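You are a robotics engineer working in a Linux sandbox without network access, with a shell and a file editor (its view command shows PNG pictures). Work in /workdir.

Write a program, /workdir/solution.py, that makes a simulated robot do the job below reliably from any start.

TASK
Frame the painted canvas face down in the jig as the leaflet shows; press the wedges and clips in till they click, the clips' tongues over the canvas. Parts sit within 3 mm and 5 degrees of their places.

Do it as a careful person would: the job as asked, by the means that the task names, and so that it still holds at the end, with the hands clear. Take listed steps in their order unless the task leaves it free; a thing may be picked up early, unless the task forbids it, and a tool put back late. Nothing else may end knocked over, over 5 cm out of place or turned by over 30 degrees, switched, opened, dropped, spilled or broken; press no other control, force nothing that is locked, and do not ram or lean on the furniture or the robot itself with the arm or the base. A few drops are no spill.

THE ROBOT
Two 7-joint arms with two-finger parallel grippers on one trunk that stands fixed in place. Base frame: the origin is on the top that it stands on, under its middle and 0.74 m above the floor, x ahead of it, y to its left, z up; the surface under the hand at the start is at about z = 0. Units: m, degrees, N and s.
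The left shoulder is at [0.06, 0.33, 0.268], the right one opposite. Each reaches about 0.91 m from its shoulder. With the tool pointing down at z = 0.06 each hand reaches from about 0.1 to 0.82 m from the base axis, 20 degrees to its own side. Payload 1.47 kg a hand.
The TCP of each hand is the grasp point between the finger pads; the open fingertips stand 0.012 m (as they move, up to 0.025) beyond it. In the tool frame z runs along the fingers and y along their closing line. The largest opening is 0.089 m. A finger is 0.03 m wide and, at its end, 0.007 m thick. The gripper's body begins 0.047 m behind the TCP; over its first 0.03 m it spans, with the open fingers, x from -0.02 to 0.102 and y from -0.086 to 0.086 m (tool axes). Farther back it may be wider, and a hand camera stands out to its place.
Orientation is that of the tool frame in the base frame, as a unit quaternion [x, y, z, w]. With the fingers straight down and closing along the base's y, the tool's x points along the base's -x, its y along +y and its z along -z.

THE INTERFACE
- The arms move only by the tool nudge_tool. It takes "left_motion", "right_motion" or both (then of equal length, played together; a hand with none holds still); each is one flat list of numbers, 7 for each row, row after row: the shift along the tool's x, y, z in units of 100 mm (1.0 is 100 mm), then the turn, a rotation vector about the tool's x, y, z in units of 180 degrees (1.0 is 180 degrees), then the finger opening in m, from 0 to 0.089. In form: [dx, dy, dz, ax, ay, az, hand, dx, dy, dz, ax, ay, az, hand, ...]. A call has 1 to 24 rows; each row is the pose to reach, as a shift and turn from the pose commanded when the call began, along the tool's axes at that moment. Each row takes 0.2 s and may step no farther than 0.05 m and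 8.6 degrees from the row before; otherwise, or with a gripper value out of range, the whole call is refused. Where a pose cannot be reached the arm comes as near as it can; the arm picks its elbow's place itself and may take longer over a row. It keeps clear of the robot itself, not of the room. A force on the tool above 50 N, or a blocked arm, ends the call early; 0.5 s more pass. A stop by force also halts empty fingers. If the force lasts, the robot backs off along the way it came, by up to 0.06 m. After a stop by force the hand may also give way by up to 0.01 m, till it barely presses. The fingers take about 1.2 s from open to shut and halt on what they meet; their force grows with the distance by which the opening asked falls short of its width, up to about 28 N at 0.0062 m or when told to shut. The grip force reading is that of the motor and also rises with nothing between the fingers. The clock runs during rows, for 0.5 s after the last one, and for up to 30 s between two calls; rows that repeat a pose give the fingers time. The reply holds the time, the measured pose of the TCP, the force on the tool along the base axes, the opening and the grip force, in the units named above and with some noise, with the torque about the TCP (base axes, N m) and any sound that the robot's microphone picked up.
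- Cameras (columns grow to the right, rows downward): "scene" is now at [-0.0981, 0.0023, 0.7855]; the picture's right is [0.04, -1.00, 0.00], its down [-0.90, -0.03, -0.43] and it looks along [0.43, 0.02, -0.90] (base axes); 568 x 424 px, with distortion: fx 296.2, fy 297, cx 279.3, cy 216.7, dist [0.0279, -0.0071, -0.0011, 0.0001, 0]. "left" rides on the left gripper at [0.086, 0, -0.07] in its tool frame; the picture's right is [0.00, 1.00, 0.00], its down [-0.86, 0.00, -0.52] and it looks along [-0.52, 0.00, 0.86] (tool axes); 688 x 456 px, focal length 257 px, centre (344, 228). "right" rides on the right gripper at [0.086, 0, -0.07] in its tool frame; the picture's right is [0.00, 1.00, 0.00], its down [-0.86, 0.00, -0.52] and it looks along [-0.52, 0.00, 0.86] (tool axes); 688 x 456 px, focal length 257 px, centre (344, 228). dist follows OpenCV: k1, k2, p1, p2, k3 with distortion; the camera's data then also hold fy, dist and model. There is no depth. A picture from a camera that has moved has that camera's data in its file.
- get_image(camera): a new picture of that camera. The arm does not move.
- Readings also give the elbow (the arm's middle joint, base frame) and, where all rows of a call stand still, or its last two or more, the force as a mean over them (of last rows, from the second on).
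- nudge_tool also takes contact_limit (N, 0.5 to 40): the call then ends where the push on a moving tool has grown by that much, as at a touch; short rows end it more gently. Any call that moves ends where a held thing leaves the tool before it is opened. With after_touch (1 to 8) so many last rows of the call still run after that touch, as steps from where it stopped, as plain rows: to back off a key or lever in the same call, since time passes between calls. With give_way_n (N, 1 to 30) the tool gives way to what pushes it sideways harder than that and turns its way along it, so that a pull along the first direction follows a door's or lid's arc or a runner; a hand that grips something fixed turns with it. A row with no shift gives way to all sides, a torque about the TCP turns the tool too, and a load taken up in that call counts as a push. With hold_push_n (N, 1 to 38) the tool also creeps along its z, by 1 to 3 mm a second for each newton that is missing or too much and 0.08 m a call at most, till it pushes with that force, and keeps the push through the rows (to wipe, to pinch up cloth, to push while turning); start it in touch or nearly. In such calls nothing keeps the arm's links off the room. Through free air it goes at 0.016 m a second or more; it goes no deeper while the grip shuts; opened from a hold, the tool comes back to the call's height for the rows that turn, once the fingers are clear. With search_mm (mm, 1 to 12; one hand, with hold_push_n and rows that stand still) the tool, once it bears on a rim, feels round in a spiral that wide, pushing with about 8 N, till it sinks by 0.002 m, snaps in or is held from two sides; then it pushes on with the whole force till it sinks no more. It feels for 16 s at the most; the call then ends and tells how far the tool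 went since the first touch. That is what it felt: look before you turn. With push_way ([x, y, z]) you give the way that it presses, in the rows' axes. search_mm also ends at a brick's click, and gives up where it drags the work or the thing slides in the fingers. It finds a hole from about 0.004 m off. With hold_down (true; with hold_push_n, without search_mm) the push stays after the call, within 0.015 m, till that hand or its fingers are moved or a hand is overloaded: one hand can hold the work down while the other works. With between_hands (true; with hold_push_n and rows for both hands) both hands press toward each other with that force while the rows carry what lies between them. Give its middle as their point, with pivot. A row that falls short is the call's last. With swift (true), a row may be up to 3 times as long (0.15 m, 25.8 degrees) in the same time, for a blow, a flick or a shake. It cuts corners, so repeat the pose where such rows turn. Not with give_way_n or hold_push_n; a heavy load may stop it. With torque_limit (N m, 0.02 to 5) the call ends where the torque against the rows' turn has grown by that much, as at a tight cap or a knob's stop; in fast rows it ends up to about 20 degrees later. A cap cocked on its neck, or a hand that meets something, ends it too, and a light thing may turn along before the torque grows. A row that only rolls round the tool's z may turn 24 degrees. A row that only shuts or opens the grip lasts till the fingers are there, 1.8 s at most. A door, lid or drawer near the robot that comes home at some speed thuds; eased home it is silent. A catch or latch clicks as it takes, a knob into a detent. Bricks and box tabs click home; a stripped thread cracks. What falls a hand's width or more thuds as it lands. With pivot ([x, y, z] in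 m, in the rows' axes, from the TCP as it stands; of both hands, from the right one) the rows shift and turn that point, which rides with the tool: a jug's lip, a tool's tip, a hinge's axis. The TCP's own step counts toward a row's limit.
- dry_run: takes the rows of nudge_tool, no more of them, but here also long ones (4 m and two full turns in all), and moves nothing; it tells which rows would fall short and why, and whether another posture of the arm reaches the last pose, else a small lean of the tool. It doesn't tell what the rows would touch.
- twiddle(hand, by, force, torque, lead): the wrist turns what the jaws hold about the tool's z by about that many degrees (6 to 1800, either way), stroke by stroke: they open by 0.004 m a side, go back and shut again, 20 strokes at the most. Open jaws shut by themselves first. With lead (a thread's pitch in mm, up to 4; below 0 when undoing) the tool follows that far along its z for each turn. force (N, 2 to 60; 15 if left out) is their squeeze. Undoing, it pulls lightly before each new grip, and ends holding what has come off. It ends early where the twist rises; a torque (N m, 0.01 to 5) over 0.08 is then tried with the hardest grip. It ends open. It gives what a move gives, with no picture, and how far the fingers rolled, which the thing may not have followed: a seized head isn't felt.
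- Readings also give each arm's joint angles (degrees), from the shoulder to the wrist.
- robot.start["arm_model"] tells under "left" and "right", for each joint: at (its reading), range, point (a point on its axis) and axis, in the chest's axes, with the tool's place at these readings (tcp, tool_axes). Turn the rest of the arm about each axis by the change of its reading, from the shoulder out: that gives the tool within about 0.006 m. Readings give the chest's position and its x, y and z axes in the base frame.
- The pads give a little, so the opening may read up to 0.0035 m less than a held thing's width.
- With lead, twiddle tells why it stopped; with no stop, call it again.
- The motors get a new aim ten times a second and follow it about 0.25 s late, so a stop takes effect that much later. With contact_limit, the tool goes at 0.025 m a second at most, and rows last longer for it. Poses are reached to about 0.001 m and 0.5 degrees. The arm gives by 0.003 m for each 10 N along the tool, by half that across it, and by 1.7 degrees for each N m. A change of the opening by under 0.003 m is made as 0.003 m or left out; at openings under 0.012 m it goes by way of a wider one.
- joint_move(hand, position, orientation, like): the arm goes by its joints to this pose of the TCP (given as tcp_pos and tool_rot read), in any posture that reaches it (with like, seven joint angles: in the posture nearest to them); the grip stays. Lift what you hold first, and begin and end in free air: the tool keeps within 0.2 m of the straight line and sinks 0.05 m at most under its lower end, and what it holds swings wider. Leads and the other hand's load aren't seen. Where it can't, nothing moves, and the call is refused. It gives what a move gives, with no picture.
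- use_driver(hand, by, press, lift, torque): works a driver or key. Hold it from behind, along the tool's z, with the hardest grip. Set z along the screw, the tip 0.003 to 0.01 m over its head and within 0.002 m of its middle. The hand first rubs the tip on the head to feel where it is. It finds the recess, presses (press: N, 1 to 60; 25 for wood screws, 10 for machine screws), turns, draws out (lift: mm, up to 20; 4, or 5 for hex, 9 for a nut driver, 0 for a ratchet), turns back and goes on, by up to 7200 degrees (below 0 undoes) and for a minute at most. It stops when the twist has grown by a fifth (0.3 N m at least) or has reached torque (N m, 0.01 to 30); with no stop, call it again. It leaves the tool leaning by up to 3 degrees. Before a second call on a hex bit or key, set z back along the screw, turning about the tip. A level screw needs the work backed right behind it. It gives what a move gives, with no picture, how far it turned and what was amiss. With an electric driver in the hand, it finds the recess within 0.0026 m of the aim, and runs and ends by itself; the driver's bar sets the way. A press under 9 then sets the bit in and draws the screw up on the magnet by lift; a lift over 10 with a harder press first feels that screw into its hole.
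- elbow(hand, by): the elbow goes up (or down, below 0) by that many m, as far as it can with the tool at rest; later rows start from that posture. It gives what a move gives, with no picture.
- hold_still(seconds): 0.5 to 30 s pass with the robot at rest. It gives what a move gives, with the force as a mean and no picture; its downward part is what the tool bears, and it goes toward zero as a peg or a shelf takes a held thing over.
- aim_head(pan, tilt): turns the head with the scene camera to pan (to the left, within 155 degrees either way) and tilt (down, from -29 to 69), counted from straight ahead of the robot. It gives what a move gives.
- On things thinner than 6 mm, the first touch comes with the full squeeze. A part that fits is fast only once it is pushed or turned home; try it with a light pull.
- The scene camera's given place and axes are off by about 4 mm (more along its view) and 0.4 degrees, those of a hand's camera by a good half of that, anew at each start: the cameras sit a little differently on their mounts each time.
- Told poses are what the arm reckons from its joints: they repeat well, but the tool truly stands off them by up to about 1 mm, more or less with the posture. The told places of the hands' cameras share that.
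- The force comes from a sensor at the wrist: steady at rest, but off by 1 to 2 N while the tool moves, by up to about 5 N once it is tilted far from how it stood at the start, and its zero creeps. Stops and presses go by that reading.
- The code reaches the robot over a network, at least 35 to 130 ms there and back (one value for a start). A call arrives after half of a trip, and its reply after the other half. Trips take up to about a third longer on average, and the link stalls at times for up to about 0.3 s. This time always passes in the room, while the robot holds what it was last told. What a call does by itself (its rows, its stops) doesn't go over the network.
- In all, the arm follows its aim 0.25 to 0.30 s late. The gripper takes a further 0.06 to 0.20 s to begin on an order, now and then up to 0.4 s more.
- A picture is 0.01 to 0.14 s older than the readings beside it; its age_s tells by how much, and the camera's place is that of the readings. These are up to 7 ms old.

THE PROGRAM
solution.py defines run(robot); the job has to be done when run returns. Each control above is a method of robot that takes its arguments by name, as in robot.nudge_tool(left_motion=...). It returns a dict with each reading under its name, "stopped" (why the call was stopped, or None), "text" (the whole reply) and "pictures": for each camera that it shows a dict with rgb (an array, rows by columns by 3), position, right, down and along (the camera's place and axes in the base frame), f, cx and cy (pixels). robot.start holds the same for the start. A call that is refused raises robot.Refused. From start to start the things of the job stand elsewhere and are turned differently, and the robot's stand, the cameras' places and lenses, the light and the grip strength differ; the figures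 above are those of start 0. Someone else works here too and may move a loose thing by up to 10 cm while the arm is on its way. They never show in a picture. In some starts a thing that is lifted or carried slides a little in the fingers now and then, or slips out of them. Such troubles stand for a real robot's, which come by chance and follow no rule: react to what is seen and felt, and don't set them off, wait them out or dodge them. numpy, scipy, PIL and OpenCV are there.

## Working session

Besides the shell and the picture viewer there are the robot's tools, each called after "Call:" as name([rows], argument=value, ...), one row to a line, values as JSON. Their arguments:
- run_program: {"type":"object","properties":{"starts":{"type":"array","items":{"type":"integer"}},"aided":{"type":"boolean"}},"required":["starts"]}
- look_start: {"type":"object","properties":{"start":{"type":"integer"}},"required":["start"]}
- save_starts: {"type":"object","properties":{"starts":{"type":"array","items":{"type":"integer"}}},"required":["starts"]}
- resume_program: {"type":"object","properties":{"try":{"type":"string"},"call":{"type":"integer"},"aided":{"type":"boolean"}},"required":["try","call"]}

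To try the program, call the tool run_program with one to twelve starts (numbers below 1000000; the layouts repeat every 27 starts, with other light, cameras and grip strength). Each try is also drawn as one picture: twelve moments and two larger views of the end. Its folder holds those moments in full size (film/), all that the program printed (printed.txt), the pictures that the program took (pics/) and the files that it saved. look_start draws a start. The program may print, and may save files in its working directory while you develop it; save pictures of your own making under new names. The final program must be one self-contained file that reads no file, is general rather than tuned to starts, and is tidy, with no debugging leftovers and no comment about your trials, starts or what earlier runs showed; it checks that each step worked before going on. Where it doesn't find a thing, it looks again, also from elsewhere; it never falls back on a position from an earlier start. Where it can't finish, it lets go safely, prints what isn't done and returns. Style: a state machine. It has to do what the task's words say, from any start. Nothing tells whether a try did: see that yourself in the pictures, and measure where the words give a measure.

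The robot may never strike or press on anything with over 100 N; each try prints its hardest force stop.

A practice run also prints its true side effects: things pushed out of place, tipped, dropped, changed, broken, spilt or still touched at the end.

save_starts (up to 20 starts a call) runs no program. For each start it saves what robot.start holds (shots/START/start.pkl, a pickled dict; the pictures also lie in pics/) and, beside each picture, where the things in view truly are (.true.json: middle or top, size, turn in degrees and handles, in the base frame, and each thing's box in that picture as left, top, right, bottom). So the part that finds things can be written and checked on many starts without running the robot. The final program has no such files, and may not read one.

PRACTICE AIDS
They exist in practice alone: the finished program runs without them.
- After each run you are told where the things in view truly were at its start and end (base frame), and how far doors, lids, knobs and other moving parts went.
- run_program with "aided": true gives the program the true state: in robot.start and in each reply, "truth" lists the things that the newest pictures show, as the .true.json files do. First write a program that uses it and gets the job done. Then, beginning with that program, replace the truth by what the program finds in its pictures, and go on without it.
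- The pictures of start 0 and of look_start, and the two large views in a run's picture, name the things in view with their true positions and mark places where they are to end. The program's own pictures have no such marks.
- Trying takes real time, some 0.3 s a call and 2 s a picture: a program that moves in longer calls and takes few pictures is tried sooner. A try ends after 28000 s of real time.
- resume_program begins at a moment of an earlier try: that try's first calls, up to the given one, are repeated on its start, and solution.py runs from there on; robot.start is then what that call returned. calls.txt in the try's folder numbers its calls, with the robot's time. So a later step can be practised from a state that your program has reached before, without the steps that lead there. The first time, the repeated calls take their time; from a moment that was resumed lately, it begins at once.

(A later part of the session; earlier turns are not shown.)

```bash
cd /workdir; cat src/f_*.py
```

```text
# ------------------------------------------------------------------ planning

HOVER = 48.0            # how far above a grip or a seat the hand stops to look
ELBOW_ROOM = 9.0        # how much wider than a part the fingers open around it
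TRAVEL_MARGIN = 9.0
LEANS = (0, 15, -15, 25, -25, 35, -35, 50, -50, 60, -60)
ROLL_LEANS = (20, 13, 27, 34, 45, 56, 63, 70)


@dataclass(eq=False)
class Pinch:
    """Two opposite faces of a part that the pads can close on, and the patches that they must cover."""
    axis: np.ndarray
    centre: np.ndarray
    width: float
    patches: list
    cost: float = 0.0
    give: float = 0.0       # by how much the part may squash or turn narrower between the pads
    rough: bool = False     # whether it serves only to move the part to another spot of the mat


def patch(xs, ys, zs):
    return box(*[np.linspace(values[0], values[-1], 12 if len(values) > 1 else 1) for values in (xs, ys, zs)])


def moulding_pinch(x, rough=False):
    return Pinch(Y, np.array([x, 15, 12]), BACK_WIDTH, [patch((x - 13, x + 13), (15,), (9, 17))], abs(x) / 15, 0, rough)


PINCHES = {
    'moulding': [moulding_pinch(x) for x in (0, -22, 22)],
    'canvas': [Pinch(q[:3, 0], apply(q, (59.2, 0, 12)), CANVAS_HALF - CANVAS_OPENING,
                     [apply(q, patch((59.2,), (-13, 13), (11, 17)))], give=14.0) for q in QUARTERS],
    'wedge': [Pinch(Y, 7.5 * Z, 11.6, [patch((x,), (0,), (0, 15)) for x in (-10.8, 10.8)]),
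              Pinch(X, 7.5 * Z, 21.7, [patch((0,), (-5.8, 5.8), (0, 15))], 1.0)],
    'clip': [Pinch(Y, 6 * Z, 16.0, [patch((-8, 8), (0,), (0, 12))]),
             Pinch(X, np.array([10, 0, 7]), 36.0, [patch((10,), (-8, 8), zs) for zs in ((0, 12), (7.5, 10.4))], 0.5)],
}
# In a part's own frame: the height of whatever surrounds it in its seat, and how low fingers may go.
SEAT_RIM = {'moulding': LIP_TOP, 'canvas': BACK_TOP - LIP_TOP, 'wedge': BACK_TOP - POCKET_FLOOR, 'clip': 0.0}
SEAT_FLOORS = {'moulding': (8.4,), 'canvas': (11.0,), 'wedge': (8.0, 5.5), 'clip': (1.2, -3.0)}


@dataclass(eq=False)
class Grip:
    """The tool's pose in a part's frame while it holds the part."""
    pose: np.ndarray
    pinch: Pinch
    short: float        # how far above its seat the part is when the fingertips reach the seat's rim
    cost: float

    @property
    def width(self):
        return self.pinch.width


@dataclass(eq=False)
class Move:
    """One pick and place: where the part goes, and the arm's postures above both ends."""
    thing: Thing
    arm: Arm
    grip: Grip
    target: np.ndarray
    seat: tuple
    pick: np.ndarray
    place: np.ndarray
    cost: float


def pad_places(pinch, rotation, floors):
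    """Where the TCP goes so that the pads cover most of a pinch but keep above each (up, height), and that share.

    A rough pinch is also taken off the middle of the pads, which spares a neighbour on the other side.
    """
    across, along, tip = rotation[:, 0], rotation[:, 2], tip_reach(pinch.width)
    offsets = box(np.arange(-20, 20.1, 0.5), np.arange(-8, 14, 0.25))
    tips = pinch.centre + offsets @ np.array([across, along])
    cover = np.ones(len(tips))
    for points in pinch.patches:
        local = (points - pinch.centre) @ np.c_[across, along]
        inside = (np.abs(local[:, 0] - offsets[:, :1]) < FINGER_HALF - 1) & (local[:, 1] < offsets[:, 1:] - 0.5)
        cover = np.minimum(cover, inside.mean(axis=1))
    for up, height in floors:
        cover[tips @ up - FINGER_HALF * abs(across @ up) < height] = 0
    merit = cover - 0.002 * np.abs(offsets[:, 0]) + 0.002 * np.minimum(offsets[:, 1], 8)
    for allowed in [offsets[:, 0] == side for side in range(-20, 21, 5)] if pinch.rough else [np.abs(offsets[:, 0]) <= 16]:
        best = np.argmax(merit + 2 * allowed)
        yield tips[best] - tip * along, cover[best]


def rough_pinches(kind, up):
    """Pinches that serve only to move a part aside: near a moulding's ends, across a small part anyhow."""
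    shape = SHAPES[kind]
    if kind == 'moulding':
        yield from (moulding_pinch(x, rough=True) for x in (0, -45, 45, -60, 60))
    for heading in range(0, 180, 18) if kind in SMALL else ():
        frame = align(Z, up) @ turn(Z, heading)
        corners = apply(inverse(frame), shape.corners)
        middle, width = (corners.min(axis=0) + corners.max(axis=0)) / 2, np.ptp(corners[:, 0])
        yield Pinch(frame[:3, 0], apply(frame, middle), width, [shape.skin[::9]], float(heading % 90 > 0), width - 6, True)


def grips_between(kind, up_now, up_next, seated, rough):
    """The ways to hold a part that has one direction up when it is taken and another when it is put."""
    corners, grips = SHAPES[kind].corners, []
    for pinch in rough_pinches(kind, up_now) if rough else PINCHES[kind]:
        if max(abs(pinch.axis @ up_now), abs(pinch.axis @ up_next)) > 0.4:
            continue
        start, end = (unit(up - (up @ pinch.axis) * pinch.axis) for up in (up_now, up_next))
        roll = math.degrees(math.atan2(np.cross(start, end) @ pinch.axis, start @ end))
        if abs(roll) > 100:
            continue
        leans = [roll / 2 + lean for lean in LEANS] if abs(roll) < 50 else np.sign(roll) * np.array(ROLL_LEANS)
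        bottom = (corners @ start).min()
        rims = ([(Z, height) for height in SEAT_FLOORS[kind]] if seated
                else [(start, bottom + depth) for depth in ((0, 7.7, 10.7) if rough and kind in SMALL else (0,))])
        for (rank, lean), rim in itertools.product(enumerate(leans), rims):
            along = -apply(turn(pinch.axis, lean), start)
            rotation = np.c_[np.cross(pinch.axis, along), pinch.axis, along]
            floors = [(up, (corners @ up).min() + 1.2) for up in (start, end) if kind != 'clip' or up[2] < 0.95]
            if kind == 'moulding' or kind == 'clip' and start[2] > 0.95:
                floors.append((Z, SEAT_FLOORS[kind][0]))
            for position, cover in pad_places(pinch, rotation, floors + [rim]):
                lowest = position[2] + tip_reach(pinch.width) * along[2] - FINGER_HALF * abs(rotation[2, 0])
                short = max(0.0, SEAT_RIM[kind] + 0.5 - lowest) * seated
                if cover > (0.15 if rough else 0.3):
                    cost = pinch.cost + 0.7 * ((rank + 1) // 2) + 6 * max(0, 0.45 + 0.4 * rough - cover) + 0.3 * short
                    grips += [Grip(make_pose(rotation, position) @ half, pinch, short, cost) for half in QUARTERS[::2]]
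    return grips


class Planner:
    """Finds grips, postures and paths that keep the arms and their loads clear of everything."""

    def __init__(self, scene):
        self.scene, self.known_grips, self.sites = scene, {}, {}
        self.banned = []        # the arms' names and tool poses at which something went wrong
        self.set_aside = []     # the parts that had to be moved aside

    def link_room(self, arm, balls, solids, parked):
        """How far the links keep from the bench, the things, the other arm and their own shoulder."""
        other = next(each for each in self.scene.arms if each is not arm)
        links = balls[:, 3:len(LINK_RADII)]
        room = (np.minimum(solids.distance(links), links[..., 2]) - LINK_RADII[3:]).min(axis=1)
        others = other.balls((other.home if parked else other.joints)[None])[1][0]
        between = np.linalg.norm(balls[:, 1:, None] - others, axis=3) - ARM_GAPS[1:]
        own = np.linalg.norm(balls[:, 8:, None] - balls[:, None, :2], axis=3) - OWN_GAPS
        return np.min([room, between.min(axis=(1, 2)), own.min(axis=(1, 2))], axis=0)

    def site(self, arm, tool, width, without=(), hover=HOVER):
        """The cost and posture for coming straight down to a tool pose, or None where the arm can't."""
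        key = (arm.name, tool.round(2).tobytes(), width, tuple(without), hover)
        if key not in self.sites:
            self.sites[key] = self._site(arm, tool, width, without, hover)
        return self.sites[key]

    def _site(self, arm, tool, width, without, hover):
        if np.linalg.norm(tool[:2, 3] - arm.base[:2]) > 900 or any(
                name == arm.name and max(apart(tool, pose)) < 8 for name, pose in self.banned):
            return None
        points = apply(tool, np.concatenate([hand_points(width + gap, 3.5) for gap in {0, ELBOW_ROOM * (width > 0)}]))
        points = points + np.array([0, 10, hover])[:, None, None] * Z
        near = [thing for thing in self.scene.things if thing not in without
                and np.linalg.norm(thing.middle - tool[:3, 3]) < thing.shape.radius + 230]
        firm = [thing for thing in near if thing.seat or thing.kind == 'jig' or self.scene.carries(thing, tool)]
        if points[..., 2].min() < 0.5 or any(thing.distance(points) < 0.2 for thing in firm):
            return None
        room = min([self.scene.fixed.distance(points).min() - 3]
                   + [thing.distance(points) - 4 * (thing.kind == 'leaflet') for thing in near if thing not in firm])
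        low = arm.postures(tool) if room > 1.5 else []
        if not len(low):
            return None
        high, reached = arm.solve(shift(z=hover) @ tool, low)
        solids = self.scene.solids(without)
        links = np.minimum(*(self.link_room(arm, arm.balls(joints)[1], solids, True) for joints in (low, high)))
        costs = (np.abs(low[:, 2]) + 0.15 * np.maximum(12 - links, 0) + 0.35 * max(7 - room, 0)
                 + 3 * np.maximum(np.abs(low[:, 3] - 2.0) - 0.85, 0) + 3 * np.maximum(np.abs(low[:, 6]) - 2.7, 0))
        costs[~(reached & arm.comfortable(high) & (links > 0))] = np.inf
        return (costs.min(), high[costs.argmin()]) if np.isfinite(costs.min()) else None

    def forget(self):
        self.sites = {}

    def grips(self, kind, pose, target, seated=False, rough=False):
        key = (kind, tuple(pose[2, :3].round(2)), tuple(target[2, :3].round(2)), seated, rough)
        if key not in self.known_grips:
            self.known_grips[key] = grips_between(kind, pose[2, :3], target[2, :3], seated, rough)
        return self.known_grips[key]

    def moves(self, thing, pose, targets, rough=False):
        """Every workable move of a part from a pose to one of the (target, seat, cost), the likeliest first."""
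        trials = []
        for target, seat, cost in targets:
            grips = self.grips(thing.kind, pose, target, seat is not None, rough)
            tools = np.array([pose, target])[:, None] @ np.reshape([grip.pose for grip in grips], (-1, 4, 4))
            low_camera = np.maximum(-tools[..., 2, 0], 0).sum(axis=0)
            for arm in self.scene.arms:
                reach = np.linalg.norm(tools[..., :2, 3] - 250 * tools[..., :2, 2] - arm.base[:2], axis=-1)
                strain = np.maximum(np.abs(reach - 450) - 170, 0).sum(axis=0) / 50
                trials += [(cost + grips[k].cost + 2 * low_camera[k], strain[k], arm, grips[k], target, seat)
                           for k in np.flatnonzero(reach.max(axis=0) < 800)]
        for cost, _, arm, grip, target, seat in sorted(trials, key=lambda trial: trial[0] + trial[1]):
            pick = self.site(arm, pose @ grip.pose, grip.width, [thing])
            place = pick and self.site(arm, shift(z=grip.short) @ target @ grip.pose, grip.width, [thing])
            if place:
                travel = np.abs(pick[1] - place[1]).max() / 8
                yield Move(thing, arm, grip, target, seat, pick[1], place[1], cost + pick[0] + place[0] + travel)

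    def chain(self, thing, pose, seats, length):
        """The first of so many moves that bring a part from a pose into one of the seats, and their cost."""
        if length == 1:
            moves = itertools.islice(self.moves(thing, pose, seats), 12)
            return min(moves, key=lambda move: move.cost, default=None)
        if not any(self.site(arm, pose @ grip.pose, grip.width, [thing]) for arm in self.scene.arms
                   for grip in self.grips(thing.kind, pose, pose)):
            return None
        found, tried = [], []
        for move in self.moves(thing, pose, self.scene.stations(thing, pose, length - 1)):
            if any(move.target is target for target in tried):
                continue
            tried.append(move.target)
            rest = self.chain(thing, move.target, seats, length - 1)
            if rest:
                move.cost += rest.cost + 1
                found.append(move)
            if len(found) >= (4 if length == 2 else 1) or len(tried) >= (30 if length == 2 else 8):
                break
        return min(found, key=lambda move: move.cost, default=None)

    def next_move(self, kind):
        """The handiest move that brings a loose part of this kind nearer to a seat, or None."""
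        loose = sorted((thing for thing in self.scene.of_kind(kind) if thing.loose),
                       key=lambda thing: (thing.seat is None, thing.failures, -thing.score))
        for length in range(1, 5):
            moves = (self.chain(thing, thing.pose, self.scene.open_seats(thing), length) for thing in loose)
            moves = list(itertools.islice(filter(None, moves), 4 if length == 1 else 2))
            if moves:
                return min(moves, key=lambda move: move.cost + 3 * move.thing.failures)
        hindering = [other for other in self.scene.things if other.loose and other.kind in PINCHES and other not in loose
                     and (other.perched or any(other.distance(thing.middle[None]) < 40 for thing in loose))]
        return next(filter(None, map(self.move_aside, loose + hindering)), None)

    def move_aside(self, thing):
        """A move to bare mat, by any grip at all, for a part that is hemmed in or is in the way."""
        if self.set_aside.count(thing) >= 3:
            return None
        ups = RESTS.get(thing.kind, [Z]) + [-Z, -Y, -X] * (thing.kind == 'wedge')
        up = max(ups, key=lambda up: up @ thing.pose[2, :3])
        places = self.scene.mat_places(thing, [up])[:24]
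        moves = itertools.islice(self.moves(thing, thing.pose, places, thing.kind != 'canvas'), 40)
        move = min(moves, key=lambda move: move.cost, default=None)
        self.set_aside += [thing] * (move is not None)
        return move

    def viewpoint(self, arm, spot, distances, avoid=()):
        """A posture from which the arm's camera sees a spot, from other directions than those to avoid."""
        solids, trials = self.scene.solids(), []
        for (rank, distance), slant, heading in itertools.product(enumerate(distances), (20, 0, 35), range(0, 360, 30)):
            camera = (shift(*spot) @ turn(Z, heading) @ turn(X, 180 - slant) @ shift(z=-distance) @ turn(X, -11))
            tool = camera @ inverse(arm.mount)
            nearest = min([np.linalg.norm(unit(camera[:3, 3] - spot) - other) for other in avoid], default=1)
            wrist = np.linalg.norm(apply(tool, (0, 0, -250))[:2] - arm.base[:2])
            if wrist < 800 and not solids.hide((spot + 45 * Z)[None], camera[:3, 3])[0]:
                trials.append((rank + abs(slant - 20) / 25 + apart(tool, arm.pose)[1] / 150
                               + max(abs(wrist - 450) - 170, 0) / 60 + 4 * max(1 - 2 * nearest, 0), tool))
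        for _, tool in sorted(trials, key=lambda trial: trial[0])[:70]:
            site = self._site(arm, tool, arm.asked, (), 0.0)
            if site and site[0] < 2.2 and self.room(arm, site[1][None], self.outline(arm), solids)[0] > TRAVEL_MARGIN:
                return site[1], tool
        return None

    @staticmethod
    def outline(arm, load=None):
        """Points over the hand and over the (shape, pose in the tool frame) that it carries."""
        points = [hand_points(max(arm.width, 0), 8)]
        if load:
            points += [apply(load[1], each[::len(each) // 150 + 1]) for each in (load[0].points, load[0].skin)]
        return np.concatenate(points)

    def room(self, arm, joints, outline, solids):
        poses, balls = arm.balls(joints)
        points = apply_many(poses, outline)
        return np.minimum(np.minimum(solids.distance(points), points[..., 2]).min(axis=1),
                          self.link_room(arm, balls, solids, False) + TRAVEL_MARGIN)

    def path(self, arm, goal, outline, without=(), low=False):
        """Postures that lead to the goal, each reached from the last by turning all joints evenly."""
        shares = np.linspace(0, 1, 5)[:, None]
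        seeds = arm.joints + shares * (goal - arm.joints)
        poses = arm.forward(seeds)[0]
        poses[:, 2, 3] = poses[0, 2, 3] + shares[:, 0] * (poses[-1, 2, 3] - poses[0, 2, 3])
        detours = [shift(x, 0, z) for x in (0, -70, -150, 70, 150) for z in (0, 30, 90, 200, 330)]
        vias, reached = arm.solve(np.concatenate([d @ poses for d in detours]), np.tile(seeds, (len(detours), 1)))
        nodes = np.r_[[arm.joints, goal, *arm.trail[-8:]], vias[reached & arm.comfortable(vias)]]
        solids = self.scene.obstacles(without)
        for margin in (TRAVEL_MARGIN, TRAVEL_MARGIN / 3):
            route = self._route(arm, nodes, lambda joints: self.room(arm, joints, outline, solids), margin, low)
            if route:
                return nodes[route]
        raise Trouble(f'no clear path for the {arm.name} arm')

    @staticmethod
    def _route(arm, nodes, room, margin, low):
        """The shortest way from the first posture to the second by way of the others, or None."""
        places, rooms = arm.forward(nodes)[0][:, :3, 3], {}
        level = max(places[0, 2], places[1, 2])

        def room_at(node):
            if node not in rooms:
                rooms[node] = room(nodes[[node]])[0]
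            return rooms[node]

        def length(a, b):
            return (np.abs(nodes[a] - nodes[b]).max() + np.linalg.norm(places[a] - places[b]) / 400 + 0.5
                    + max(places[b, 2] - level, 0) / (25 if low else 300))

        def is_free(a, b):
            if b > 1 and room_at(b) < margin:
                return False
            count = int(np.abs(nodes[a] - nodes[b]).max() / 0.1 + np.linalg.norm(places[a] - places[b]) / 25) + 3
            shares = np.linspace(0, 1, count)[:, None]
            joints = nodes[a] + shares * (nodes[b] - nodes[a])
            way = arm.forward(joints)[0][:, :3, 3]
            stray = way - places[a] - shares * (places[b] - places[a])
            if (np.linalg.norm(stray, axis=1).max() > 140 or way[:, 2].min() < way[[0, -1], 2].min() - 30
                    or low and stray[:, 2].max() > 25):
                return False
            # Next to an end that is itself in a tight place, less room will do.
            needs = [room_at(end) - 1 + np.linalg.norm(way - places[end], axis=1) / 8 for end in (a, b)]
            needs = np.minimum(margin, np.min(needs, axis=0))
            return all((room(joints[first::6]) > needs[first::6]).all() for first in (3, 0, 5, 2, 4, 1) if first < count)

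        queue, came_from, checks = [(0.0, 0.0, 0, 0)], {}, 0
        while queue and checks < 1500:
            _, cost, node, before = heapq.heappop(queue)
            checks += node not in came_from
            if node in came_from or node and not is_free(before, node):
                continue
            came_from[node] = before
            if node == 1:
                route = [1]
                while came_from[route[-1]]:
                    route.append(came_from[route[-1]])
                return route[::-1]
            for other in set(range(1, len(nodes))) - set(came_from):
                total = cost + length(node, other)
                heapq.heappush(queue, (total + (length(other, 1) if other > 1 else 0), total, other, node))
        return None
```

```bash
cd /workdir; cat src/g_*.py src/h_*.py
```

```text
# ------------------------------------------------------------------ the job

STEPS = ('moulding', 'wedge', 'canvas', 'clip')
SURVEY_HEIGHT = 420.0
TOUCH, CLICK_PUSHES = 3.0, (24.0, 32.0, 38.0)                                # N
SEAT_PUSH = {'moulding': 6.0, 'wedge': 8.0, 'canvas': 3.0, 'clip': 8.0}     # N
# How far above its seat a part is when it stands on the seat's rim, and when it has surely gone in.
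ON_RIM = {'moulding': STOP_TOP - PLATE_TOP, 'wedge': SEAT_RIM['wedge'], 'canvas': SEAT_RIM['canvas'], 'clip': PIN_LENGTH}
GONE_IN = {'moulding': 2.0, 'wedge': 6.2, 'canvas': 2.5, 'clip': 4.6}
# Where a part is tried around the place at which its seat was seen, along and across the camera's view.
TRIES = [(0, 0), (0, 0), (1.2, 0), (-1.2, 0), (0, 1.2), (0, -1.2), (2.4, 0), (-2.4, 0),
         (1.4, 1.4), (-1.4, -1.4), (-1.4, 1.4), (1.4, -1.4)]
# The same for a wedge, along and across the mitre: a pocket whose halves are offset leaves little room.
WEDGE_TRIES = [(0, 0), (0, 0), (0.6, 0), (-0.6, 0), (1.2, 0), (-1.2, 0), (0.3, 1.3), (-0.3, -1.3),
               (0.3, -1.3), (-0.3, 1.3), (1.9, 0), (-1.9, 0)]
MOST_TROUBLES, MOST_SWEEPS, MOST_PLANS = 60, 3, 400


class Job:
    """The state machine: each state is a method that returns the next one."""

    def __init__(self, robot):
        self.arms = [Arm(robot, name) for name in ('right', 'left')]
        self.scene = Scene(self.arms)
        self.planner = Planner(self.scene)
        self.views = []         # the pictures taken before the cameras were calibrated
        self.move = None        # the pick and place under way
        self.origin = None      # the pose and the seat from which its part was taken
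        self.held = None        # the pose of the part in the tool frame, while it is held
        self.site = None        # the arm's name and the tool pose that it is working toward
        self.leads = []         # the lost parts whose last places are still to be searched
        self.spots = []         # the places of the bench that are still to be searched
        self.looked = []        # the places that were searched, each with the direction it was seen from
        self.tries = self.clicks = self.pops = self.troubles = self.sweeps = self.plans = 0

    def run(self, state):
        while state:
            try:
                state = state()
            except Trouble as trouble:
                print('Trouble:', trouble)
                self.troubles += 1
                state = self.recover if self.troubles <= MOST_TROUBLES else self.give_up

    # -------------------------------------------------------------- motions that the states share

    def go(self, arm, joints, pose=None):
        """Take an arm to a posture by a clear path, once the other arm is out of the way."""
        for other in self.arms:
            if other is not arm and np.abs(other.joints - other.home).max() > 0.3:
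                self.travel(other, other.home)
        self.travel(arm, joints, pose)

    def travel(self, arm, joints, pose=None):
        loaded = self.held is not None and arm is self.move.arm
        outline = self.planner.outline(arm, (self.move.thing.shape, self.held) if loaded else None)
        route = self.planner.path(arm, joints, outline, [self.move.thing] if loaded else [], loaded)
        poses = list(arm.forward(route)[0])
        for posture, goal in zip(route, poses if pose is None else poses[:-1] + [pose]):
            arm.trail.append(arm.joints)
            reply = arm.swing(posture, goal)
            self.check_hold()
            if reply['stopped'] or arm.fell_short:
                raise Trouble(f'the {arm.name} arm did not get through: {reply["stopped"] or "it fell short"}')

    def go_above(self, arms, tools, width, without=(), hover=HOVER):
        """Go above the handiest and most upright of some tool poses; gives the arm and that pose."""
        sites = [(self.planner.site(arm, tool, width, without, hover), arm, tool) for arm in arms for tool in tools]
        sites = [(site[0] + np.abs(site[1] - arm.joints).max() + 15 * np.linalg.norm(tool[:2, 2]), site[1], arm, tool)
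                 for site, arm, tool in sites if site]
        if not sites:
            raise Trouble('no arm gets there')
        _, joints, arm, tool = min(sites, key=lambda site: site[0])
        self.site = (arm.name, tool)
        arm.grip(width)
        self.go(arm, joints, shift(z=hover) @ tool)
        return arm, tool

    def look_at(self, arms, spot, distances, avoid=()):
        """A picture of a spot by the first of these arms that can take one, or None."""
        for arm in arms * 2:
            viewpoint = self.planner.viewpoint(arm, spot, distances, avoid)
            if viewpoint:
                with contextlib.suppress(Trouble):
                    self.go(arm, *viewpoint)
                    return arm.look()
                self.planner.banned.append((arm.name, viewpoint[1]))
        return None

    def arms_near(self, spot):
        return sorted(self.arms, key=lambda arm: np.linalg.norm(arm.pose[:3, 3] - spot))

    def check_hold(self):
        if self.held is not None:
            arm, thing, pinch = self.move.arm, self.move.thing, self.move.grip.pinch
            thing.pose = arm.pose @ self.held
            if not -4 - pinch.give < arm.width - pinch.width < 4 or 'left the tool' in (arm.reply['stopped'] or ''):
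                self.held = self.site = None
                raise Trouble(f'the {thing.kind} is not in the fingers')

    def lower(self, arm, tool, force=TOUCH, step=1.0):
        """Go to a pose but stop at a touch; gives how far above that pose the tool ends."""
        arm.glide(tool, step=step, contact_limit=force)
        self.check_hold()
        if arm.fell_short:
            raise Trouble(f'the {arm.name} arm fell short')
        return arm.pose[2, 3] - tool[2, 3]

    def rise(self, arm, height):
        arm.glide(shift(z=height) @ arm.aim)
        self.check_hold()

    # -------------------------------------------------------------- getting to know the bench

    def survey(self):
        """Look over the whole bench from above with each hand, till the jig and the leaflet are found."""
        for arm in self.arms:
            if arm.pose[2, 3] < 330:
                self.rise(arm, 335 - arm.pose[2, 3])
            arm.grip(0)
        for x, arm in itertools.product((330, 230, 420), self.arms):
            for y in (-60, 190, 440):
                camera = shift(x, arm.side * y, SURVEY_HEIGHT) @ turn(Z, -90 * arm.side) @ make_pose(np.c_[Y, X, -Z], 0)
                tool = camera @ inverse(arm.mount)
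                for joints in arm.postures(tool)[:1]:
                    with contextlib.suppress(Trouble):
                        self.go(arm, joints, tool)
                        self.views.append(arm.look())
                        self.scene.find_landmarks(self.views[-1])
            if arm is self.arms[-1] and self.scene.one('jig') and self.scene.one('leaflet'):
                return self.calibrate
        return self.give_up

    def calibrate(self):
        """Measure each arm's height on the jig's plate and its camera's place against the jig."""
        jig, leaflet = self.scene.one('jig'), self.scene.one('leaflet')
        jig.pose, jig.seat = shift(z=-jig.pose[2, 3]) @ jig.pose, FIXED
        for arm in self.arms[::-1]:
            self.touch_plate(arm, jig)
            directions = []
            for distance, offset in ((250, 70 * Y), (180, -60 * X), (230, -70 * Y), (170, 30 * X)):
                view = self.look_at([arm], jig.middle + offset, (distance,), directions)
                if view:
                    self.views.append(view)
                    directions.append(unit(view.eye - jig.middle - offset))
            pose = calibrate(arm, jig.pose, [view for view in self.views if view.arm is arm])
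            if arm is self.arms[-1]:
                jig.pose = pose
            arm.revise(pose[:3, 3] - jig.pose[:3, 3])
            arm.slack = 4
        leaflet.pose[2, 3], leaflet.seen_from = 0, np.inf
        self.scene.things = [jig, leaflet]
        for view in self.views:
            view.mask_hand()
            self.scene.observe(view)
        self.views = []
        return self.choose

    def touch_plate(self, arm, jig):
        spot = shift(*jig.middle[:2], PLATE_TOP + tip_reach(0))
        tools = [spot @ turn(Z, heading) @ shift(along, 0, 1) @ DOWNWARD for heading in range(0, 360, 45) for along in (0, 40)]
        tool = self.go_above([arm], tools, 0, (), 20.0)[1]
        self.lower(arm, shift(z=4) @ tool, step=4.0)
        self.lower(arm, shift(z=-5) @ tool, 2.5)
        height = arm.pose[2, 3] - spot[2, 3]
        if arm.reply['stopped'] and abs(height) < 3:
            arm.revise(height * Z)
        self.rise(arm, 40)

    def search(self):
        """Look at one more spot: first where parts were lost, then all over the bench."""
        lost = self.leads.pop(0) if self.leads else None
        if not lost and not self.spots:
            self.sweeps += 1
            if self.sweeps > MOST_SWEEPS:
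                return self.give_up
            self.planner.banned, self.planner.set_aside = [], []
            self.spots = self.scene.sweep(self.step())
        kind, spot = (lost.kind, lost.middle * (1, 1, 0)) if lost else (self.step(), self.spots.pop(0))
        views = []
        for _ in range(3 if lost or self.sweeps > 1 or self.scene.solids().top(spot[None]) > 0 else 1):
            avoid = [direction for place, direction in self.looked[-40:] if np.linalg.norm(place - spot) < 80]
            view = self.look_at(self.arms_near(spot), spot, (230, 300, 180), avoid)
            if view:
                self.looked.append((spot, unit(view.eye - spot)))
                self.scene.observe(view)
                views.append(view)
            if kind not in self.scene.missing():
                return self.choose
        if len(views) > 1 and kind in STEPS:
            self.scene.find_perched(kind, spot, views, [lost.pose] if lost else [])
        return self.choose

    # -------------------------------------------------------------- one pick and place

    def choose(self):
        """Plan the next move of the first step that is not done."""
        self.move = self.site = None
        self.plans += 1
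        if self.plans > MOST_PLANS:
            return self.give_up
        if self.views or not self.scene.one('jig'):
            return self.survey
        self.planner.forget()
        self.leads = [thing for thing in self.scene.lost + self.leads if thing.kind in self.scene.missing()]
        self.scene.lost = []
        if sum(arm.pops for arm in self.arms) > self.pops:
            self.pops = sum(arm.pops for arm in self.arms)
            for thing in self.scene.things:
                thing.home = False
        if self.unpressed():
            return self.press
        if not self.step():
            return self.inspect
        if not self.leads:
            self.move = self.planner.next_move(self.step())
        return self.approach if self.move else self.search

    def step(self):
        """The kind of part whose turn it is."""
        return next((kind for kind in STEPS if self.undone(kind)), None)

    def undone(self, kind):
        """How many parts of a kind are not yet in their seats, or not yet pressed home."""
        return COUNTS[kind] - sum(thing.framed and (thing.home or kind not in SMALL) for thing in self.scene.of_kind(kind))

    def unpressed(self):
        return next((thing for thing in self.scene.things if thing.kind in SMALL and thing.framed and not thing.home), None)

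    def approach(self):
        """Go above the part with open fingers and look at it closely."""
        move = self.move
        arm, thing, planned = move.arm, move.thing, move.thing.pose
        self.site = (arm.name, planned @ move.grip.pose)
        arm.grip(move.grip.width + ELBOW_ROOM)
        self.go(arm, move.pick, shift(z=HOVER) @ planned @ move.grip.pose)
        self.scene.observe(arm.look(), wanted=thing)
        self.planner.forget()
        thing.pose = nearest_likeness(thing.kind, thing.pose, planned)
        distance, angle = apart(thing.pose, planned)
        if (thing in self.scene.things and distance < 10 and angle < 15
                and self.planner.site(arm, thing.pose @ move.grip.pose, move.grip.width, [thing])):
            return self.grasp
        self.planner.banned.append(self.site)
        return self.choose

    def grasp(self):
        """Come down around the part and shut the fingers, which square it up between them."""
        move = self.move
        arm, thing, tool = move.arm, move.thing, move.thing.pose @ move.grip.pose
        arm.glide(shift(z=HOVER - 15) @ tool)
        if self.lower(arm, tool, step=3.0) > 2.5:
            raise Trouble(f'the fingers met something above the {thing.kind}')
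        if arm.reply['stopped']:
            self.rise(arm, 1.0)
        if thing.kind not in SMALL and has_shifted(thing.shape, thing.pose, arm.look()):
            raise Trouble(f'the {thing.kind} has been moved')
        arm.grip(0, rest=5 if move.grip.pinch.give else 1)
        off = untwist(inverse(arm.pose) @ tool) * (1, 0, 1, 0, 1, 0)
        self.held, self.origin = twist(off) @ inverse(move.grip.pose), (thing.pose, thing.seat)
        thing.seat, self.clicks = IN_HAND, arm.clicks
        self.check_hold()
        return self.carry

    def carry(self):
        move, self.tries = self.move, 0
        self.site = (move.arm.name, shift(z=move.grip.short) @ move.target @ move.grip.pose)
        self.rise(move.arm, 30)
        self.go(move.arm, move.place, shift(z=HOVER) @ self.site[1])
        return self.sight

    def sight(self):
        """Look at the part in the fingers and at the place where it is to go."""
        move = self.move
        arm, thing = move.arm, move.thing
        view = arm.look()
        before, support = self.held, 1.0
        if thing.kind == 'canvas':
            slid, support = fit_held(thing.shape.squeezed(self.held, arm.width / move.grip.width), np.eye(4), view)
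            self.held = slid @ self.held
        elif not move.grip.pinch.rough:
            self.held, support = fit_held(thing.shape, self.held, view)
        print('held', thing.kind, d6(before, self.held), round(support, 2), 'err', arm.error)
        if support < 0.3:
            self.held = before
            if self.origin:
                raise Trouble(f'the {thing.kind} is not held as it should be')
        thing.pose = view.tool @ self.held
        if move.seat and move.seat[0] != 'block':
            self.scene.locate(view)
            move.target = nearest_likeness(thing.kind, self.scene.seat_pose(move.seat), move.target)
        else:
            self.scene.observe(view)
            if move.seat:
                if not self.scene.one('block'):
                    raise Trouble('the block has gone')
                self.scene.refit(self.scene.one('block'), view, spread_of((3, 3, 0), (0, 0, 2)))
                move.target = make_pose(move.target[:3, :3], self.scene.seat_pose(move.seat)[:3, 3])
        if not move.seat:
            return self.set_down
        return self.feel if thing.kind in SMALL else self.insert

    def feel(self):
        """Touch the rim of the seat with the part, to learn how far it stands out of the fingers."""
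        move = self.move
        arm, thing = move.arm, move.thing
        tool = shift(*7 * arm.pose[:2, 1], ON_RIM[thing.kind]) @ move.target @ inverse(self.held)
        arm.glide(shift(z=12) @ tool)
        early = self.lower(arm, shift(z=-6) @ tool, 2.0) - 6
        print('feel', round(early, 1), arm.force)
        if not arm.reply['stopped'] or early > 10:
            raise Trouble(f'the rim of the seat for the {thing.kind} is not where it was seen')
        ray = unit(thing.middle - (arm.pose @ arm.mount)[:3, 3])
        self.held = inverse(arm.pose) @ shift(*ray[:2] * early / max(-ray[2], 0.5), -early) @ arm.pose @ self.held
        self.rise(arm, 6)
        return self.insert

    def insert(self):
        """Lower the part into its seat; where it stays on the rim, lift it and try close by."""
        move = self.move
        arm, kind = move.arm, move.thing.kind
        tool = move.target @ inverse(self.held)
        tries, axis = (WEDGE_TRIES, move.target[:3, 0]) if kind == 'wedge' else (TRIES, tool[:3, 1])
        along, across = tries[self.tries]
        tool = shift(*along * np.cross(axis, Z) + across * axis) @ tool
        if kind == 'moulding':
            outward = shift(*-4 * move.target[:3, 1])
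            arm.swing(arm.joints, shift(z=28) @ outward @ tool)
            self.lower(arm, shift(z=ON_RIM[kind] + 1.4) @ outward @ tool, step=3.0)
            self.lower(arm, shift(z=ON_RIM[kind] + 1.4) @ tool, 10)
        else:
            arm.swing(arm.joints, shift(z=ON_RIM[kind] + 7) @ tool)
        gap = self.lower(arm, shift(z=move.grip.short - 1) @ tool, SEAT_PUSH[kind]) + move.grip.short - 1
        print('gap', kind, move.seat, self.tries, round(gap, 1), round(move.grip.short, 1), arm.force)
        if gap < GONE_IN[kind]:
            return self.square if kind == 'wedge' else self.release
        self.rise(arm, ON_RIM[kind] + 20 - gap)
        self.tries += 1
        if self.tries == len(TRIES) or gap > ON_RIM[kind] + 4 and self.tries > 1:
            self.scene.snags.append(move.seat)
            raise Trouble(f'the {kind} does not go into its seat')
        return self.sight if self.tries % 4 == 1 else self.insert

    def square(self):
        """Draw the corner into the jig's stops by its wedge, which lines up the pockets of the other corners."""
        move, scene = self.move, self.scene
        for number in (move.seat[1], (move.seat[1] + 1) % 4):
            scene.seated(('moulding', number)).pose = scene.seat_pose(('moulding', number))
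        move.target = nearest_likeness('wedge', scene.seat_pose(move.seat), move.target)
        outward = unit((move.target[:3, 3] - scene.one('jig').middle) * (1, 1, 0))
        way = (move.target[:3, 3] + 0.8 * outward - move.thing.pose[:3, 3]) * (1, 1, 0)
        self.lower(move.arm, shift(*way) @ move.arm.aim, 4.0, 0.5)
        print('square', way, move.arm.force, move.arm.reply['stopped'])
        return self.release

    def set_down(self):
        """Put the part down on the mat."""
        move = self.move
        tool = move.target @ inverse(self.held)
        move.arm.glide(shift(z=25) @ tool)
        self.lower(move.arm, shift(z=-3) @ tool, step=2.0)
        return self.release

    def release(self):
        move = self.move
        arm, thing = move.arm, move.thing
        self.held, thing.pose, thing.seat, thing.seen_from = None, move.target, move.seat, np.inf
        if thing.framed:
            self.spots, self.sweeps, thing.failures = [], 0, 0
        thing.clicked = thing.home = thing.framed and arm.clicks > self.clicks
        thing.perched = thing.perched and not self.origin
        arm.grip(move.grip.width + ELBOW_ROOM)
        self.rise(arm, HOVER)
        return self.check

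    def check(self):
        """See whether the part has stayed where it was put; a wedge is felt when it is pressed."""
        thing = self.move.thing
        if thing.loose:
            self.scene.observe(self.move.arm.look())
            print('put', thing in self.scene.things, d6(self.move.target, thing.pose), round(thing.score, 2))
        elif thing.kind != 'wedge':
            view = self.move.arm.look()
            self.scene.locate(view)
            if not self.scene.sits(thing, view) and not thing.clicked:
                self.scene.lose(thing)
                raise Trouble(f'the {thing.kind} does not sit in its place')
        return self.choose

    def press(self):
        """Press a wedge or a clip home with the shut fingertips, till it clicks."""
        thing = self.unpressed()
        top = thing.pose @ shift(z=WEDGE_HEIGHT if thing.kind == 'wedge' else CLIP_TOP)
        tools = [top @ shift(z=1) @ turn(Z, heading) @ turn(Y, lean) @ DOWNWARD
                 @ shift(np.sign(lean) * (FINGER_HALF - 0.5), 0, -tip_reach(0))
                 for lean in LEANS for heading in range(0, 360, 30)]
        arm, tool = self.go_above(self.arms, tools, 0, [thing], 15.0)
        clicks = arm.clicks
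        gap = self.lower(arm, shift(z=-4) @ tool, 2.0) - 3
        print('touch', round(gap, 1))
        if not arm.reply['stopped']:
            self.scene.lose(thing)
            raise Trouble(f'the {thing.kind} is not in its seat')
        if gap > GONE_IN[thing.kind] + 0.5 or thing.failures > 4:
            thing.pose = shift(z=gap) @ thing.pose
            self.scene.lose(thing)
            raise Trouble(f'the {thing.kind} does not go home')
        for force in CLICK_PUSHES:
            if arm.clicks == clicks:
                arm.glide(arm.aim, rest=8, hold_push_n=force, push_way=(-arm.aim[2, :3]).tolist())
                print(force, round(arm.pose[2, 3] - tool[2, 3] + 1, 1), arm.force, arm.clicks - clicks)
        thing.clicked |= arm.clicks > clicks
        thing.home = arm.clicks > clicks or arm.pose[2, 3] < tool[2, 3] - 0.5
        self.rise(arm, HOVER + 12)
        if not thing.home:
            thing.failures += 2
            raise Trouble(f'the {thing.kind} did not click')
        if thing.kind == 'wedge' and self.scene.upset and not thing.clicked:
            thing.pose, thing.seat, thing.perched = thing.pose @ OVERTURNED, None, True
            raise Trouble('the wedge sinks in without a click, so it is upside down')
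        return self.choose

    def inspect(self):
        """Look the finished frame over from several sides, till every part has been seen in its place."""
        unseen, directions = [thing for thing in self.scene.things if thing.framed], []
        middle = self.scene.one('jig').middle
        for _ in range(4):
            view = self.look_at(self.arms_near(middle), middle, (220, 260), directions) if unseen else None
            if view:
                directions.append(unit(view.eye - middle))
                self.scene.locate(view)
                unseen = [thing for thing in unseen if not self.scene.sits(thing, view)]
        for thing in unseen:
            print(f'Not sure that {thing.kind} {thing.seat[1] + 1} sits in its place.')
        return self.leave

    # -------------------------------------------------------------- when things go wrong, and the end

    def recover(self):
        """Get the hands clear; a part in the fingers is put back, and one that fell is sought."""
        move = self.move
        if self.site:
            self.planner.banned.append(self.site)
        self.site = None
        if move:
            move.thing.failures += 1
        if self.held is not None and self.origin:
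            (move.target, move.seat), move.place, self.origin = self.origin, move.pick, None
            return self.carry
        if move and move.thing.seat == IN_HAND:
            self.move = self.held = None
            self.scene.lose(move.thing)
            self.scene.upset |= move.thing.kind == 'wedge' and move.arm.pose[2, 3] > 50
            self.let_go(move.arm, move.grip.width + ELBOW_ROOM)
        for arm in self.arms:
            if arm.pose[2, 3] < 100:
                self.rise(arm, 110 - arm.pose[2, 3])
        if move:
            self.scene.observe(move.arm.look())
        return self.choose

    def let_go(self, arm, opening):
        """Set whatever is between the fingers down where it is, and open them."""
        if arm.asked == 0 and arm.width > 2:
            self.lower(arm, shift(z=tip_reach(arm.width) - arm.pose[2, 3]) @ arm.aim, step=3.0)
        arm.grip(max(opening, arm.width + ELBOW_ROOM))

    def give_up(self):
        """Let go safely and tell what is not done."""
        print('Not done:', ', '.join(f'{self.undone(kind)} of {COUNTS[kind]} {kind}' for kind in STEPS if self.undone(kind)))
        self.held = None
        for arm in self.arms:
            with contextlib.suppress(Trouble):
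                self.let_go(arm, 0)
                self.rise(arm, max(150 - arm.pose[2, 3], 0))
        return self.leave

    def leave(self):
        """Take both hands away from the work."""
        for arm in self.arms:
            with contextlib.suppress(Trouble):
                self.travel(arm, arm.home)
        return None


def run(robot):
    job = Job(robot)
    job.run(job.survey)
```

```bash
cd /workdir; cat src/t_log.py src/t_x.py src/t_slip.py; cat dev/ts.sh; cat dev/lg.py; cat dev/ed.py; cat dev/bench.py
```

```text
import pickle, time, copy, os, functools, traceback
np.set_printoptions(precision=2, suppress=True, linewidth=170)
TRACE, LOOKS = [], []
class Spy:
    def __init__(self, robot):
        self._r, self.n, self.start, self.Refused, self.truth = robot, 0, robot.start, robot.Refused, None
    def __getattr__(self, name):
        if name.startswith('_'): raise AttributeError(name)
        f = getattr(self._r, name)
        def call(**k):
            self.n += 1
            try:
                r = f(**k)
            except self.Refused as e:
                TRACE.append('%d %s REFUSED %s' % (self.n, name, e)); raise
            self.truth = r.get('truth', self.truth)
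            if name != 'get_image':
                h = k.get('hand') or ('left' if 'left_motion' in k else 'right')
                o = {a: b for a, b in k.items() if 'motion' not in a and a not in ('hand', 'position', 'orientation', 'like')}
                extra = {a: b for a, b in r.items() if not a.startswith(('left', 'right', 'chest', 'head', 'stopped')) and a not in ('t', 'text', 'pictures', 'truth', 'stopped')}
                TRACE.append('%d t%.0f %s %s %s p%s F%s w%.1f %s %s' % (self.n, r['t'], name[:5], h[0], ' '.join('%s=%s' % (a[:4], b) for a, b in o.items()), (1000 * np.array(r[h + '_tcp_pos'])).round(1), np.round(r[h + '_ft_force'], 1), 1000 * r[h + '_grip_width'], ('TOUCH' if 'as was asked' in (r['stopped'] or '') else r['stopped'] or ''), extra or ''))
                if os.environ.get('TXT') or 'click' in r['text'] or 'thud' in r['text'] or 'search_mm' in k: TRACE.append('   TXT ' + ' | '.join(l for l in r['text'].split('\n') if not l.startswith(('left_', 'right_', 'chest', 'head', 't:')) and 'truth' not in l)[:500])
            return r
        return call
def snapshot(job):
    arms = {a.name: {k: copy.deepcopy(v) for k, v in a.__dict__.items() if k not in ('robot', 'reply')} for a in job.arms}
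    things = [dict(t.__dict__) for t in job.scene.things]
    m = job.move and dict(job.move.__dict__, thing=job.scene.things.index(job.move.thing) if job.move.thing in job.scene.things else None, arm=job.move.arm.name, grip=dict(job.move.grip.__dict__, pinch=dict(job.move.grip.pinch.__dict__)))
    rest = {k: v for k, v in job.__dict__.items() if k not in ('arms', 'scene', 'planner', 'views', 'move', 'leads') and not callable(v)}
    return copy.deepcopy(dict(arms=arms, things=things, move=m, rest=rest, on_mat=job.scene.on_mat, upset=job.scene.upset, lost=[dict(t.__dict__) for t in job.scene.lost], leads=[dict(t.__dict__) for t in job.leads], banned=job.planner.banned))
def ungrip(g):
    p = Pinch(**g['pinch']) if 'pinch' in g else Pinch(Y, Z, g['width'], [])
    return Grip(g['pose'], p, g['short'], g['cost'])
def restore(job, s):
    s = copy.deepcopy(s)
    for a in job.arms: a.__dict__.update(s['arms'][a.name])
    job.scene.things = []
    for t in s['things']:
        x = Thing(t['kind'], t['pose']); x.__dict__.update({'home': t['clicked'], **t}); job.scene.things.append(x)
    job.scene.lost = [Thing(**t) for t in s.get('lost', [])]; job.planner.banned = s.get('banned', []); job.leads = [Thing(**t) for t in s.get('leads', [])]
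    job.scene.on_mat = s['on_mat']; job.scene.upset = s.get('upset', False); job.__dict__.update(s['rest'])
    m = s['move']
    job.move = m and m['thing'] is not None and Move(**dict(m, thing=job.scene.things[m['thing']], arm=next(a for a in job.arms if a.name == m['arm']), grip=ungrip(m['grip']))) or None
STATES = "survey calibrate choose search approach grasp carry sight feel set_down insert square release press check inspect leave recover put_back give_up nudge clear drag".split()
def d6(a,b): return untwist(inverse(a)@b)*[1,1,1,57.3,57.3,57.3]
def run(robot):
    global print
    spy, states, t0 = Spy(robot), [], time.process_time()
    resume = None
    for each in globals().get('RESUMES', []):
        s = [x for x in pickle.load(open('/workdir/runs/%s/log.pkl' % each[0], 'rb'))['states'] if x[0] == each[1]][0][2]
        if all(np.abs(np.degrees(s['arms'][h]['joints']) - robot.start[h + '_joint angles']).max() < 0.35 for h in ('left', 'right')): resume = each
    if resume:
        old = pickle.load(open('/workdir/runs/%s/log.pkl' % resume[0], 'rb'))
        now, spy.start = robot.start, old['start']
    job = Job(spy)
    real_print = print
    def print(*a):
        TRACE.append('>> ' + ' '.join(map(str, a)))
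    if globals().get('PATCH'): PATCH(job)
    look = Arm.look
    def spied(arm):
        s = snapshot(job); v = look(arm)
        LOOKS.append(dict(n=spy.n, state=states[-1][1], arm=arm.name, told=v.told, opening=v.opening, focal=v.focal, centre=v.centre, snap=s, truth=spy.truth))
        TRACE.append('%d look %s' % (spy.n, arm.name))
        return v
    Arm.look = spied
    def wrap(name, f):
        @functools.wraps(f)
        def state():
            states.append((spy.n, name, snapshot(job))); m = job.move
            TRACE.append('== %s @%d cpu%.0f' % (name, spy.n, time.process_time() - t0) + (' %s %s->%s %s w%.0f cost%.1f' % (m.thing.kind, m.thing.middle.round(), m.seat or m.target[:2, 3].round(), m.arm.name, m.grip.width, m.cost) if name == 'approach' else ''))
            if globals().get('STOP') and STOP(job, name): return None
            return f()
        return state
    for name in STATES:
        if hasattr(job, name): setattr(job, name, wrap(name, getattr(job, name)))
    first = job.survey
    if resume:
        n, name, s = [x for x in old['states'] if x[0] == resume[1] and (len(resume) < 3 or x[1] == resume[2])][0]
        print('resumed', resume); restore(job, s); spy.n = n; first = getattr(job, name)
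        for a in job.arms: a.note(now); a.aim = a.__dict__.get("aim") if "aim" in s["arms"][a.name] else a.pose
    try:
        job.run(first)
    except Exception:
        print(traceback.format_exc())
    states.append((spy.n, 'choose', snapshot(job)))
    open('trace.txt', 'w').write('\n'.join(TRACE) + '\n')
    pickle.dump(dict(looks=LOOKS, states=states, start=spy.start), open('log.pkl', 'wb'))
    real_print('\n'.join(l[3:160] for l in TRACE if l.startswith('>> ') and ('Not done' in l or 'Trouble' in l or 'Traceback' in l or 'done' in l))[-900:])
    real_print('calls', spy.n, 'looks', len(LOOKS), 'cpu', round(time.process_time() - t0), 'troubles', job.troubles)
def STOP(job,name): return job.troubles>8 or job.sweeps>1 or job.plans>90
def STOP(job,name): return job.troubles>14 or job.sweeps>2 or job.plans>90
def PATCH(job):
    rng=np.random.default_rng(int(time.time()));sight=job.sight
    when={k:rng.integers(1,COUNTS[k]+1) if rng.random()<SHARE else 0 for k in STEPS}
    def slip():
        m=job.move;arm=m.arm;kind=m.thing.kind
        if m.seat and m.seat[0]==kind and job.undone(kind)==when[kind]:
            when[kind]=0;d=(job.scene.one('jig').middle-m.thing.middle)*rng.uniform(0,0.9)+rng.normal(size=3)*18;d[2]=0
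            pose=shift(*d)@arm.aim
            if job.planner.site(arm,pose,m.grip.width,[m.thing],0.0):
                arm.glide(pose)
            print('Trouble: SLIP',kind,apply(arm.pose@job.held,m.thing.shape.middle).round())
            arm.grip(m.grip.width+25);job.check_hold()
        return sight()
    job.sight=slip
SHARE=1.0
#!/bin/bash
# very compact log: approaches, troubles, odd numbers
python3 - "$@" <<'P'
import sys,glob,re
for r in sys.argv[1:]:
  for f in sorted(glob.glob('/workdir/runs/%s/trace.txt'%r)):
    out=[];ns=0
    for l in open(f):
        l=l.strip()
        if l.startswith('== search'): ns+=1;continue
        m=re.match(r"== approach @(\d+) cpu\d+ (\w+) \[ *(-?\d+)\. +(-?\d+)\..*?\]->(.*) (\w+) w(\d+) cost(.*)",l)
        if m or 'Trouble' in l or 'Not done' in l or 'Error' in l:
            if ns: out.append(' S%d'%ns);ns=0
        if m:
            t=m[5];t=t[2:4]+t[-2] if t[0]=='(' else 'mat'
            out.append(' |%s %s(%s,%s)>%s %s%s c%s'%(m[1],m[2][:2],m[3],m[4],t,m[6][0],m[7] if m[2] in('clip','wedge') else '',m[8]))
        elif l.startswith('>> gap'):
            g=l.split(')')[1].split()
            if int(g[0]): out.append(' t'+g[0])
        elif l.startswith('>> feel'):
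            if abs(float(l.split()[2]))>1.8: out.append(' f'+l.split()[2])
        elif l.startswith('>> put False'): out.append(' PUT?')
        elif l.startswith(('>> 32','>> 38')): out.append(' N'+l[3:5])
        elif 'Trouble' in l or 'Not done' in l or 'Error' in l: out.append(' !'+l.replace('>> Trouble: the ','')[:45])
        elif 'heard' in l and 'snap' not in l: out.append(' h:'+l.split('heard')[1][3:25])
    print(f.split('/')[3],''.join(out),'S%d'%ns if ns else '')
P
from tr import *
from PIL import Image
exec(open('/workdir/src/t_log.py').read().split('STATES =')[0].replace('np.set_printoptions','#'))
class Log:
    def __init__(s,run):
        s.dir=sorted(glob.glob('/workdir/runs/%s*'%run))[0]; s.D=pickle.load(open(s.dir+'/log.pkl','rb'))
        s.looks={l['n']:l for l in s.D['looks']}
        s.files=sorted(glob.glob(s.dir+'/pics/*_left.png')+glob.glob(s.dir+'/pics/*_right.png'),key=lambda f:int(os.path.basename(f).split('_')[0]))
        s.files=[f for f in s.files if not os.path.basename(f).startswith('000_')][-len(s.looks):]
        s.files=dict(zip(s.looks,s.files))
    def job(s,snap):
        rb=Rb();rb.start=s.D['start'];j=Job(rb);restore(j,snap);return j
    def state(s,n,name=None):
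        return s.job([x for x in s.D['states'] if x[0]==n and name in (None,x[1])][0][2])
    def at(s,n,job=None):
        l=s.looks[n];j=job or s.job(l['snap']);a=next(a for a in j.arms if a.name==l['arm'])
        cam=l['told']@a.mount;a.pose=shift(*-a.error)@l['told'];a.width=l['opening']
        pic=dict(rgb=np.array(Image.open(s.files[n]).convert('RGB')),right=cam[:3,0],down=cam[:3,1],along=cam[:3,2],position=cam[:3,3]/1000,f=l['focal'],cx=l['centre'][0]+.5,cy=l['centre'][1]+.5)
        return j,View(a,pic)
    def after(s,n):
        return s.job([x for x in s.D['states'] if x[0]>=n][0][2])
    def truth(s,n): return s.looks[n]['truth']
def zoom(view,things,centre,half=60,scale=5,screens=(),dots=True):
    c=view.project(np.asarray(centre,float))[0];u0,v0=int(c[0]-half),int(c[1]-half)
    im=cv2.warpAffine(bgr(dict(rgb=view.rgb)),np.array([[scale,0,(.5-u0)*scale-.5],[0,scale,(.5-v0)*scale-.5]]),(int(2*half*scale),)*2,flags=cv2.INTER_CUBIC)
    im=(255*(im/255.)**0.7).astype(np.uint8)
    for t in things if dots else []:
        e=match_edges(view,t.shape,t.pose,2,screens)
        if len(e.points):
            for u,v in (view.project(e.points)[0]+.5-(u0,v0))*scale: cv2.circle(im,(int(u),int(v)),1,(255,255,0),-1)
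    return im
def d6(a,b): return untwist(inverse(a)@b)*[1,1,1,57.3,57.3,57.3]
def sub(p,a,b,n=1):
    p='/workdir/src/'+p+'.py' if '/' not in p else p
    s=open(p).read(); assert a in s,(p,a); open(p,'w').write(s.replace(a,b) if n==0 else s.replace(a,b,n))
def between(p,a,b,new):
    p='/workdir/src/'+p+'.py'
    s=open(p).read(); i=s.index(a); j=s.index(b,i) if b else len(s); open(p,'w').write(s[:i]+new+s[j:])
from lg import *
import multiprocessing as mp
np.set_printoptions(precision=1,suppress=True,linewidth=190)
def one(r):
    L=Log(r);out=[];T0={}
    for i,n in enumerate(L.looks):
        if n<45 and L.looks[n]['state']!='survey' or i%STEP or L.looks[n]['state'] in('sight','grasp'): continue
        k=L.after(max(n,47));j,v=L.at(n,k);sc=k.scene
        if not sc.one('jig'): continue
        v.mask_hand()
        sc.things=[t for t in sc.things if t.kind not in SMALL or t.seat]
        if any(t.seat==IN_HAND for t in sc.things): continue
        known=len(sc.things);t0=time.time()
        while sc._find_small(v): pass
        dt=time.time()-t0;new=sc.things[known:];sc.things=sc.things[:known]
        for t in L.truth(n) or []:
            if t['name'] not in('corner wedge','canvas clip') or t['centre'][2]>.0125: continue
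            kind=t['name'].split()[1];c=np.array(t['centre'])*1000
            near=[x for x in new if np.linalg.norm((x.middle-c)[:2])<14];d=np.linalg.norm(c-v.eye)
            for x in near: new.remove(x)
            vis=v.shows(c+box((-15,15),(-15,15),(0,)),sc.screens()).all() and d<520
            if near:
                x=near[0];ok=x.kind==kind and (abs(x.pose[2,1])>.9 if kind=='clip' else x.pose[2,2]>.9 and apart(nearest_likeness(kind,x.pose,truth_pose(t)[1]),truth_pose(t)[1])[1]<15)
                out.append((r,n,kind,'ok' if ok else 'wrong',c,d,x.score,(x.kind,x.pose),dt))
            elif vis: out.append((r,n,kind,'miss',c,d,0,None,dt))
        for x in new: out.append((r,n,x.kind,'extra',x.middle,np.linalg.norm(x.middle-v.eye),x.score,(x.kind,x.pose),dt))
    return out
STEP=int(sys.argv[1])
if __name__=='__main__':
    R=sum(mp.Pool(2).map(one,[os.path.basename(d) for p in sys.argv[2:] for d in sorted(glob.glob('/workdir/runs/'+p))],1),[])
    pickle.dump(R,open('bench.pkl','wb'))
    for kind in SMALL:
        for lo,hi in((0,200),(200,350),(350,700)):
            S=[x for x in R if x[2]==kind and lo<x[5]<=hi]
            print(kind,lo,{w:sum(x[3]==w for x in S) for w in('ok','wrong','miss','extra')},'ok scores',np.percentile([100*x[6] for x in S if x[3]=='ok'] or [0],(5,25,50)),'extra',np.sort([100*x[6] for x in S if x[3]=='extra'])[::-1][:8])
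    print('time',np.mean([x[-1] for x in R]))
```

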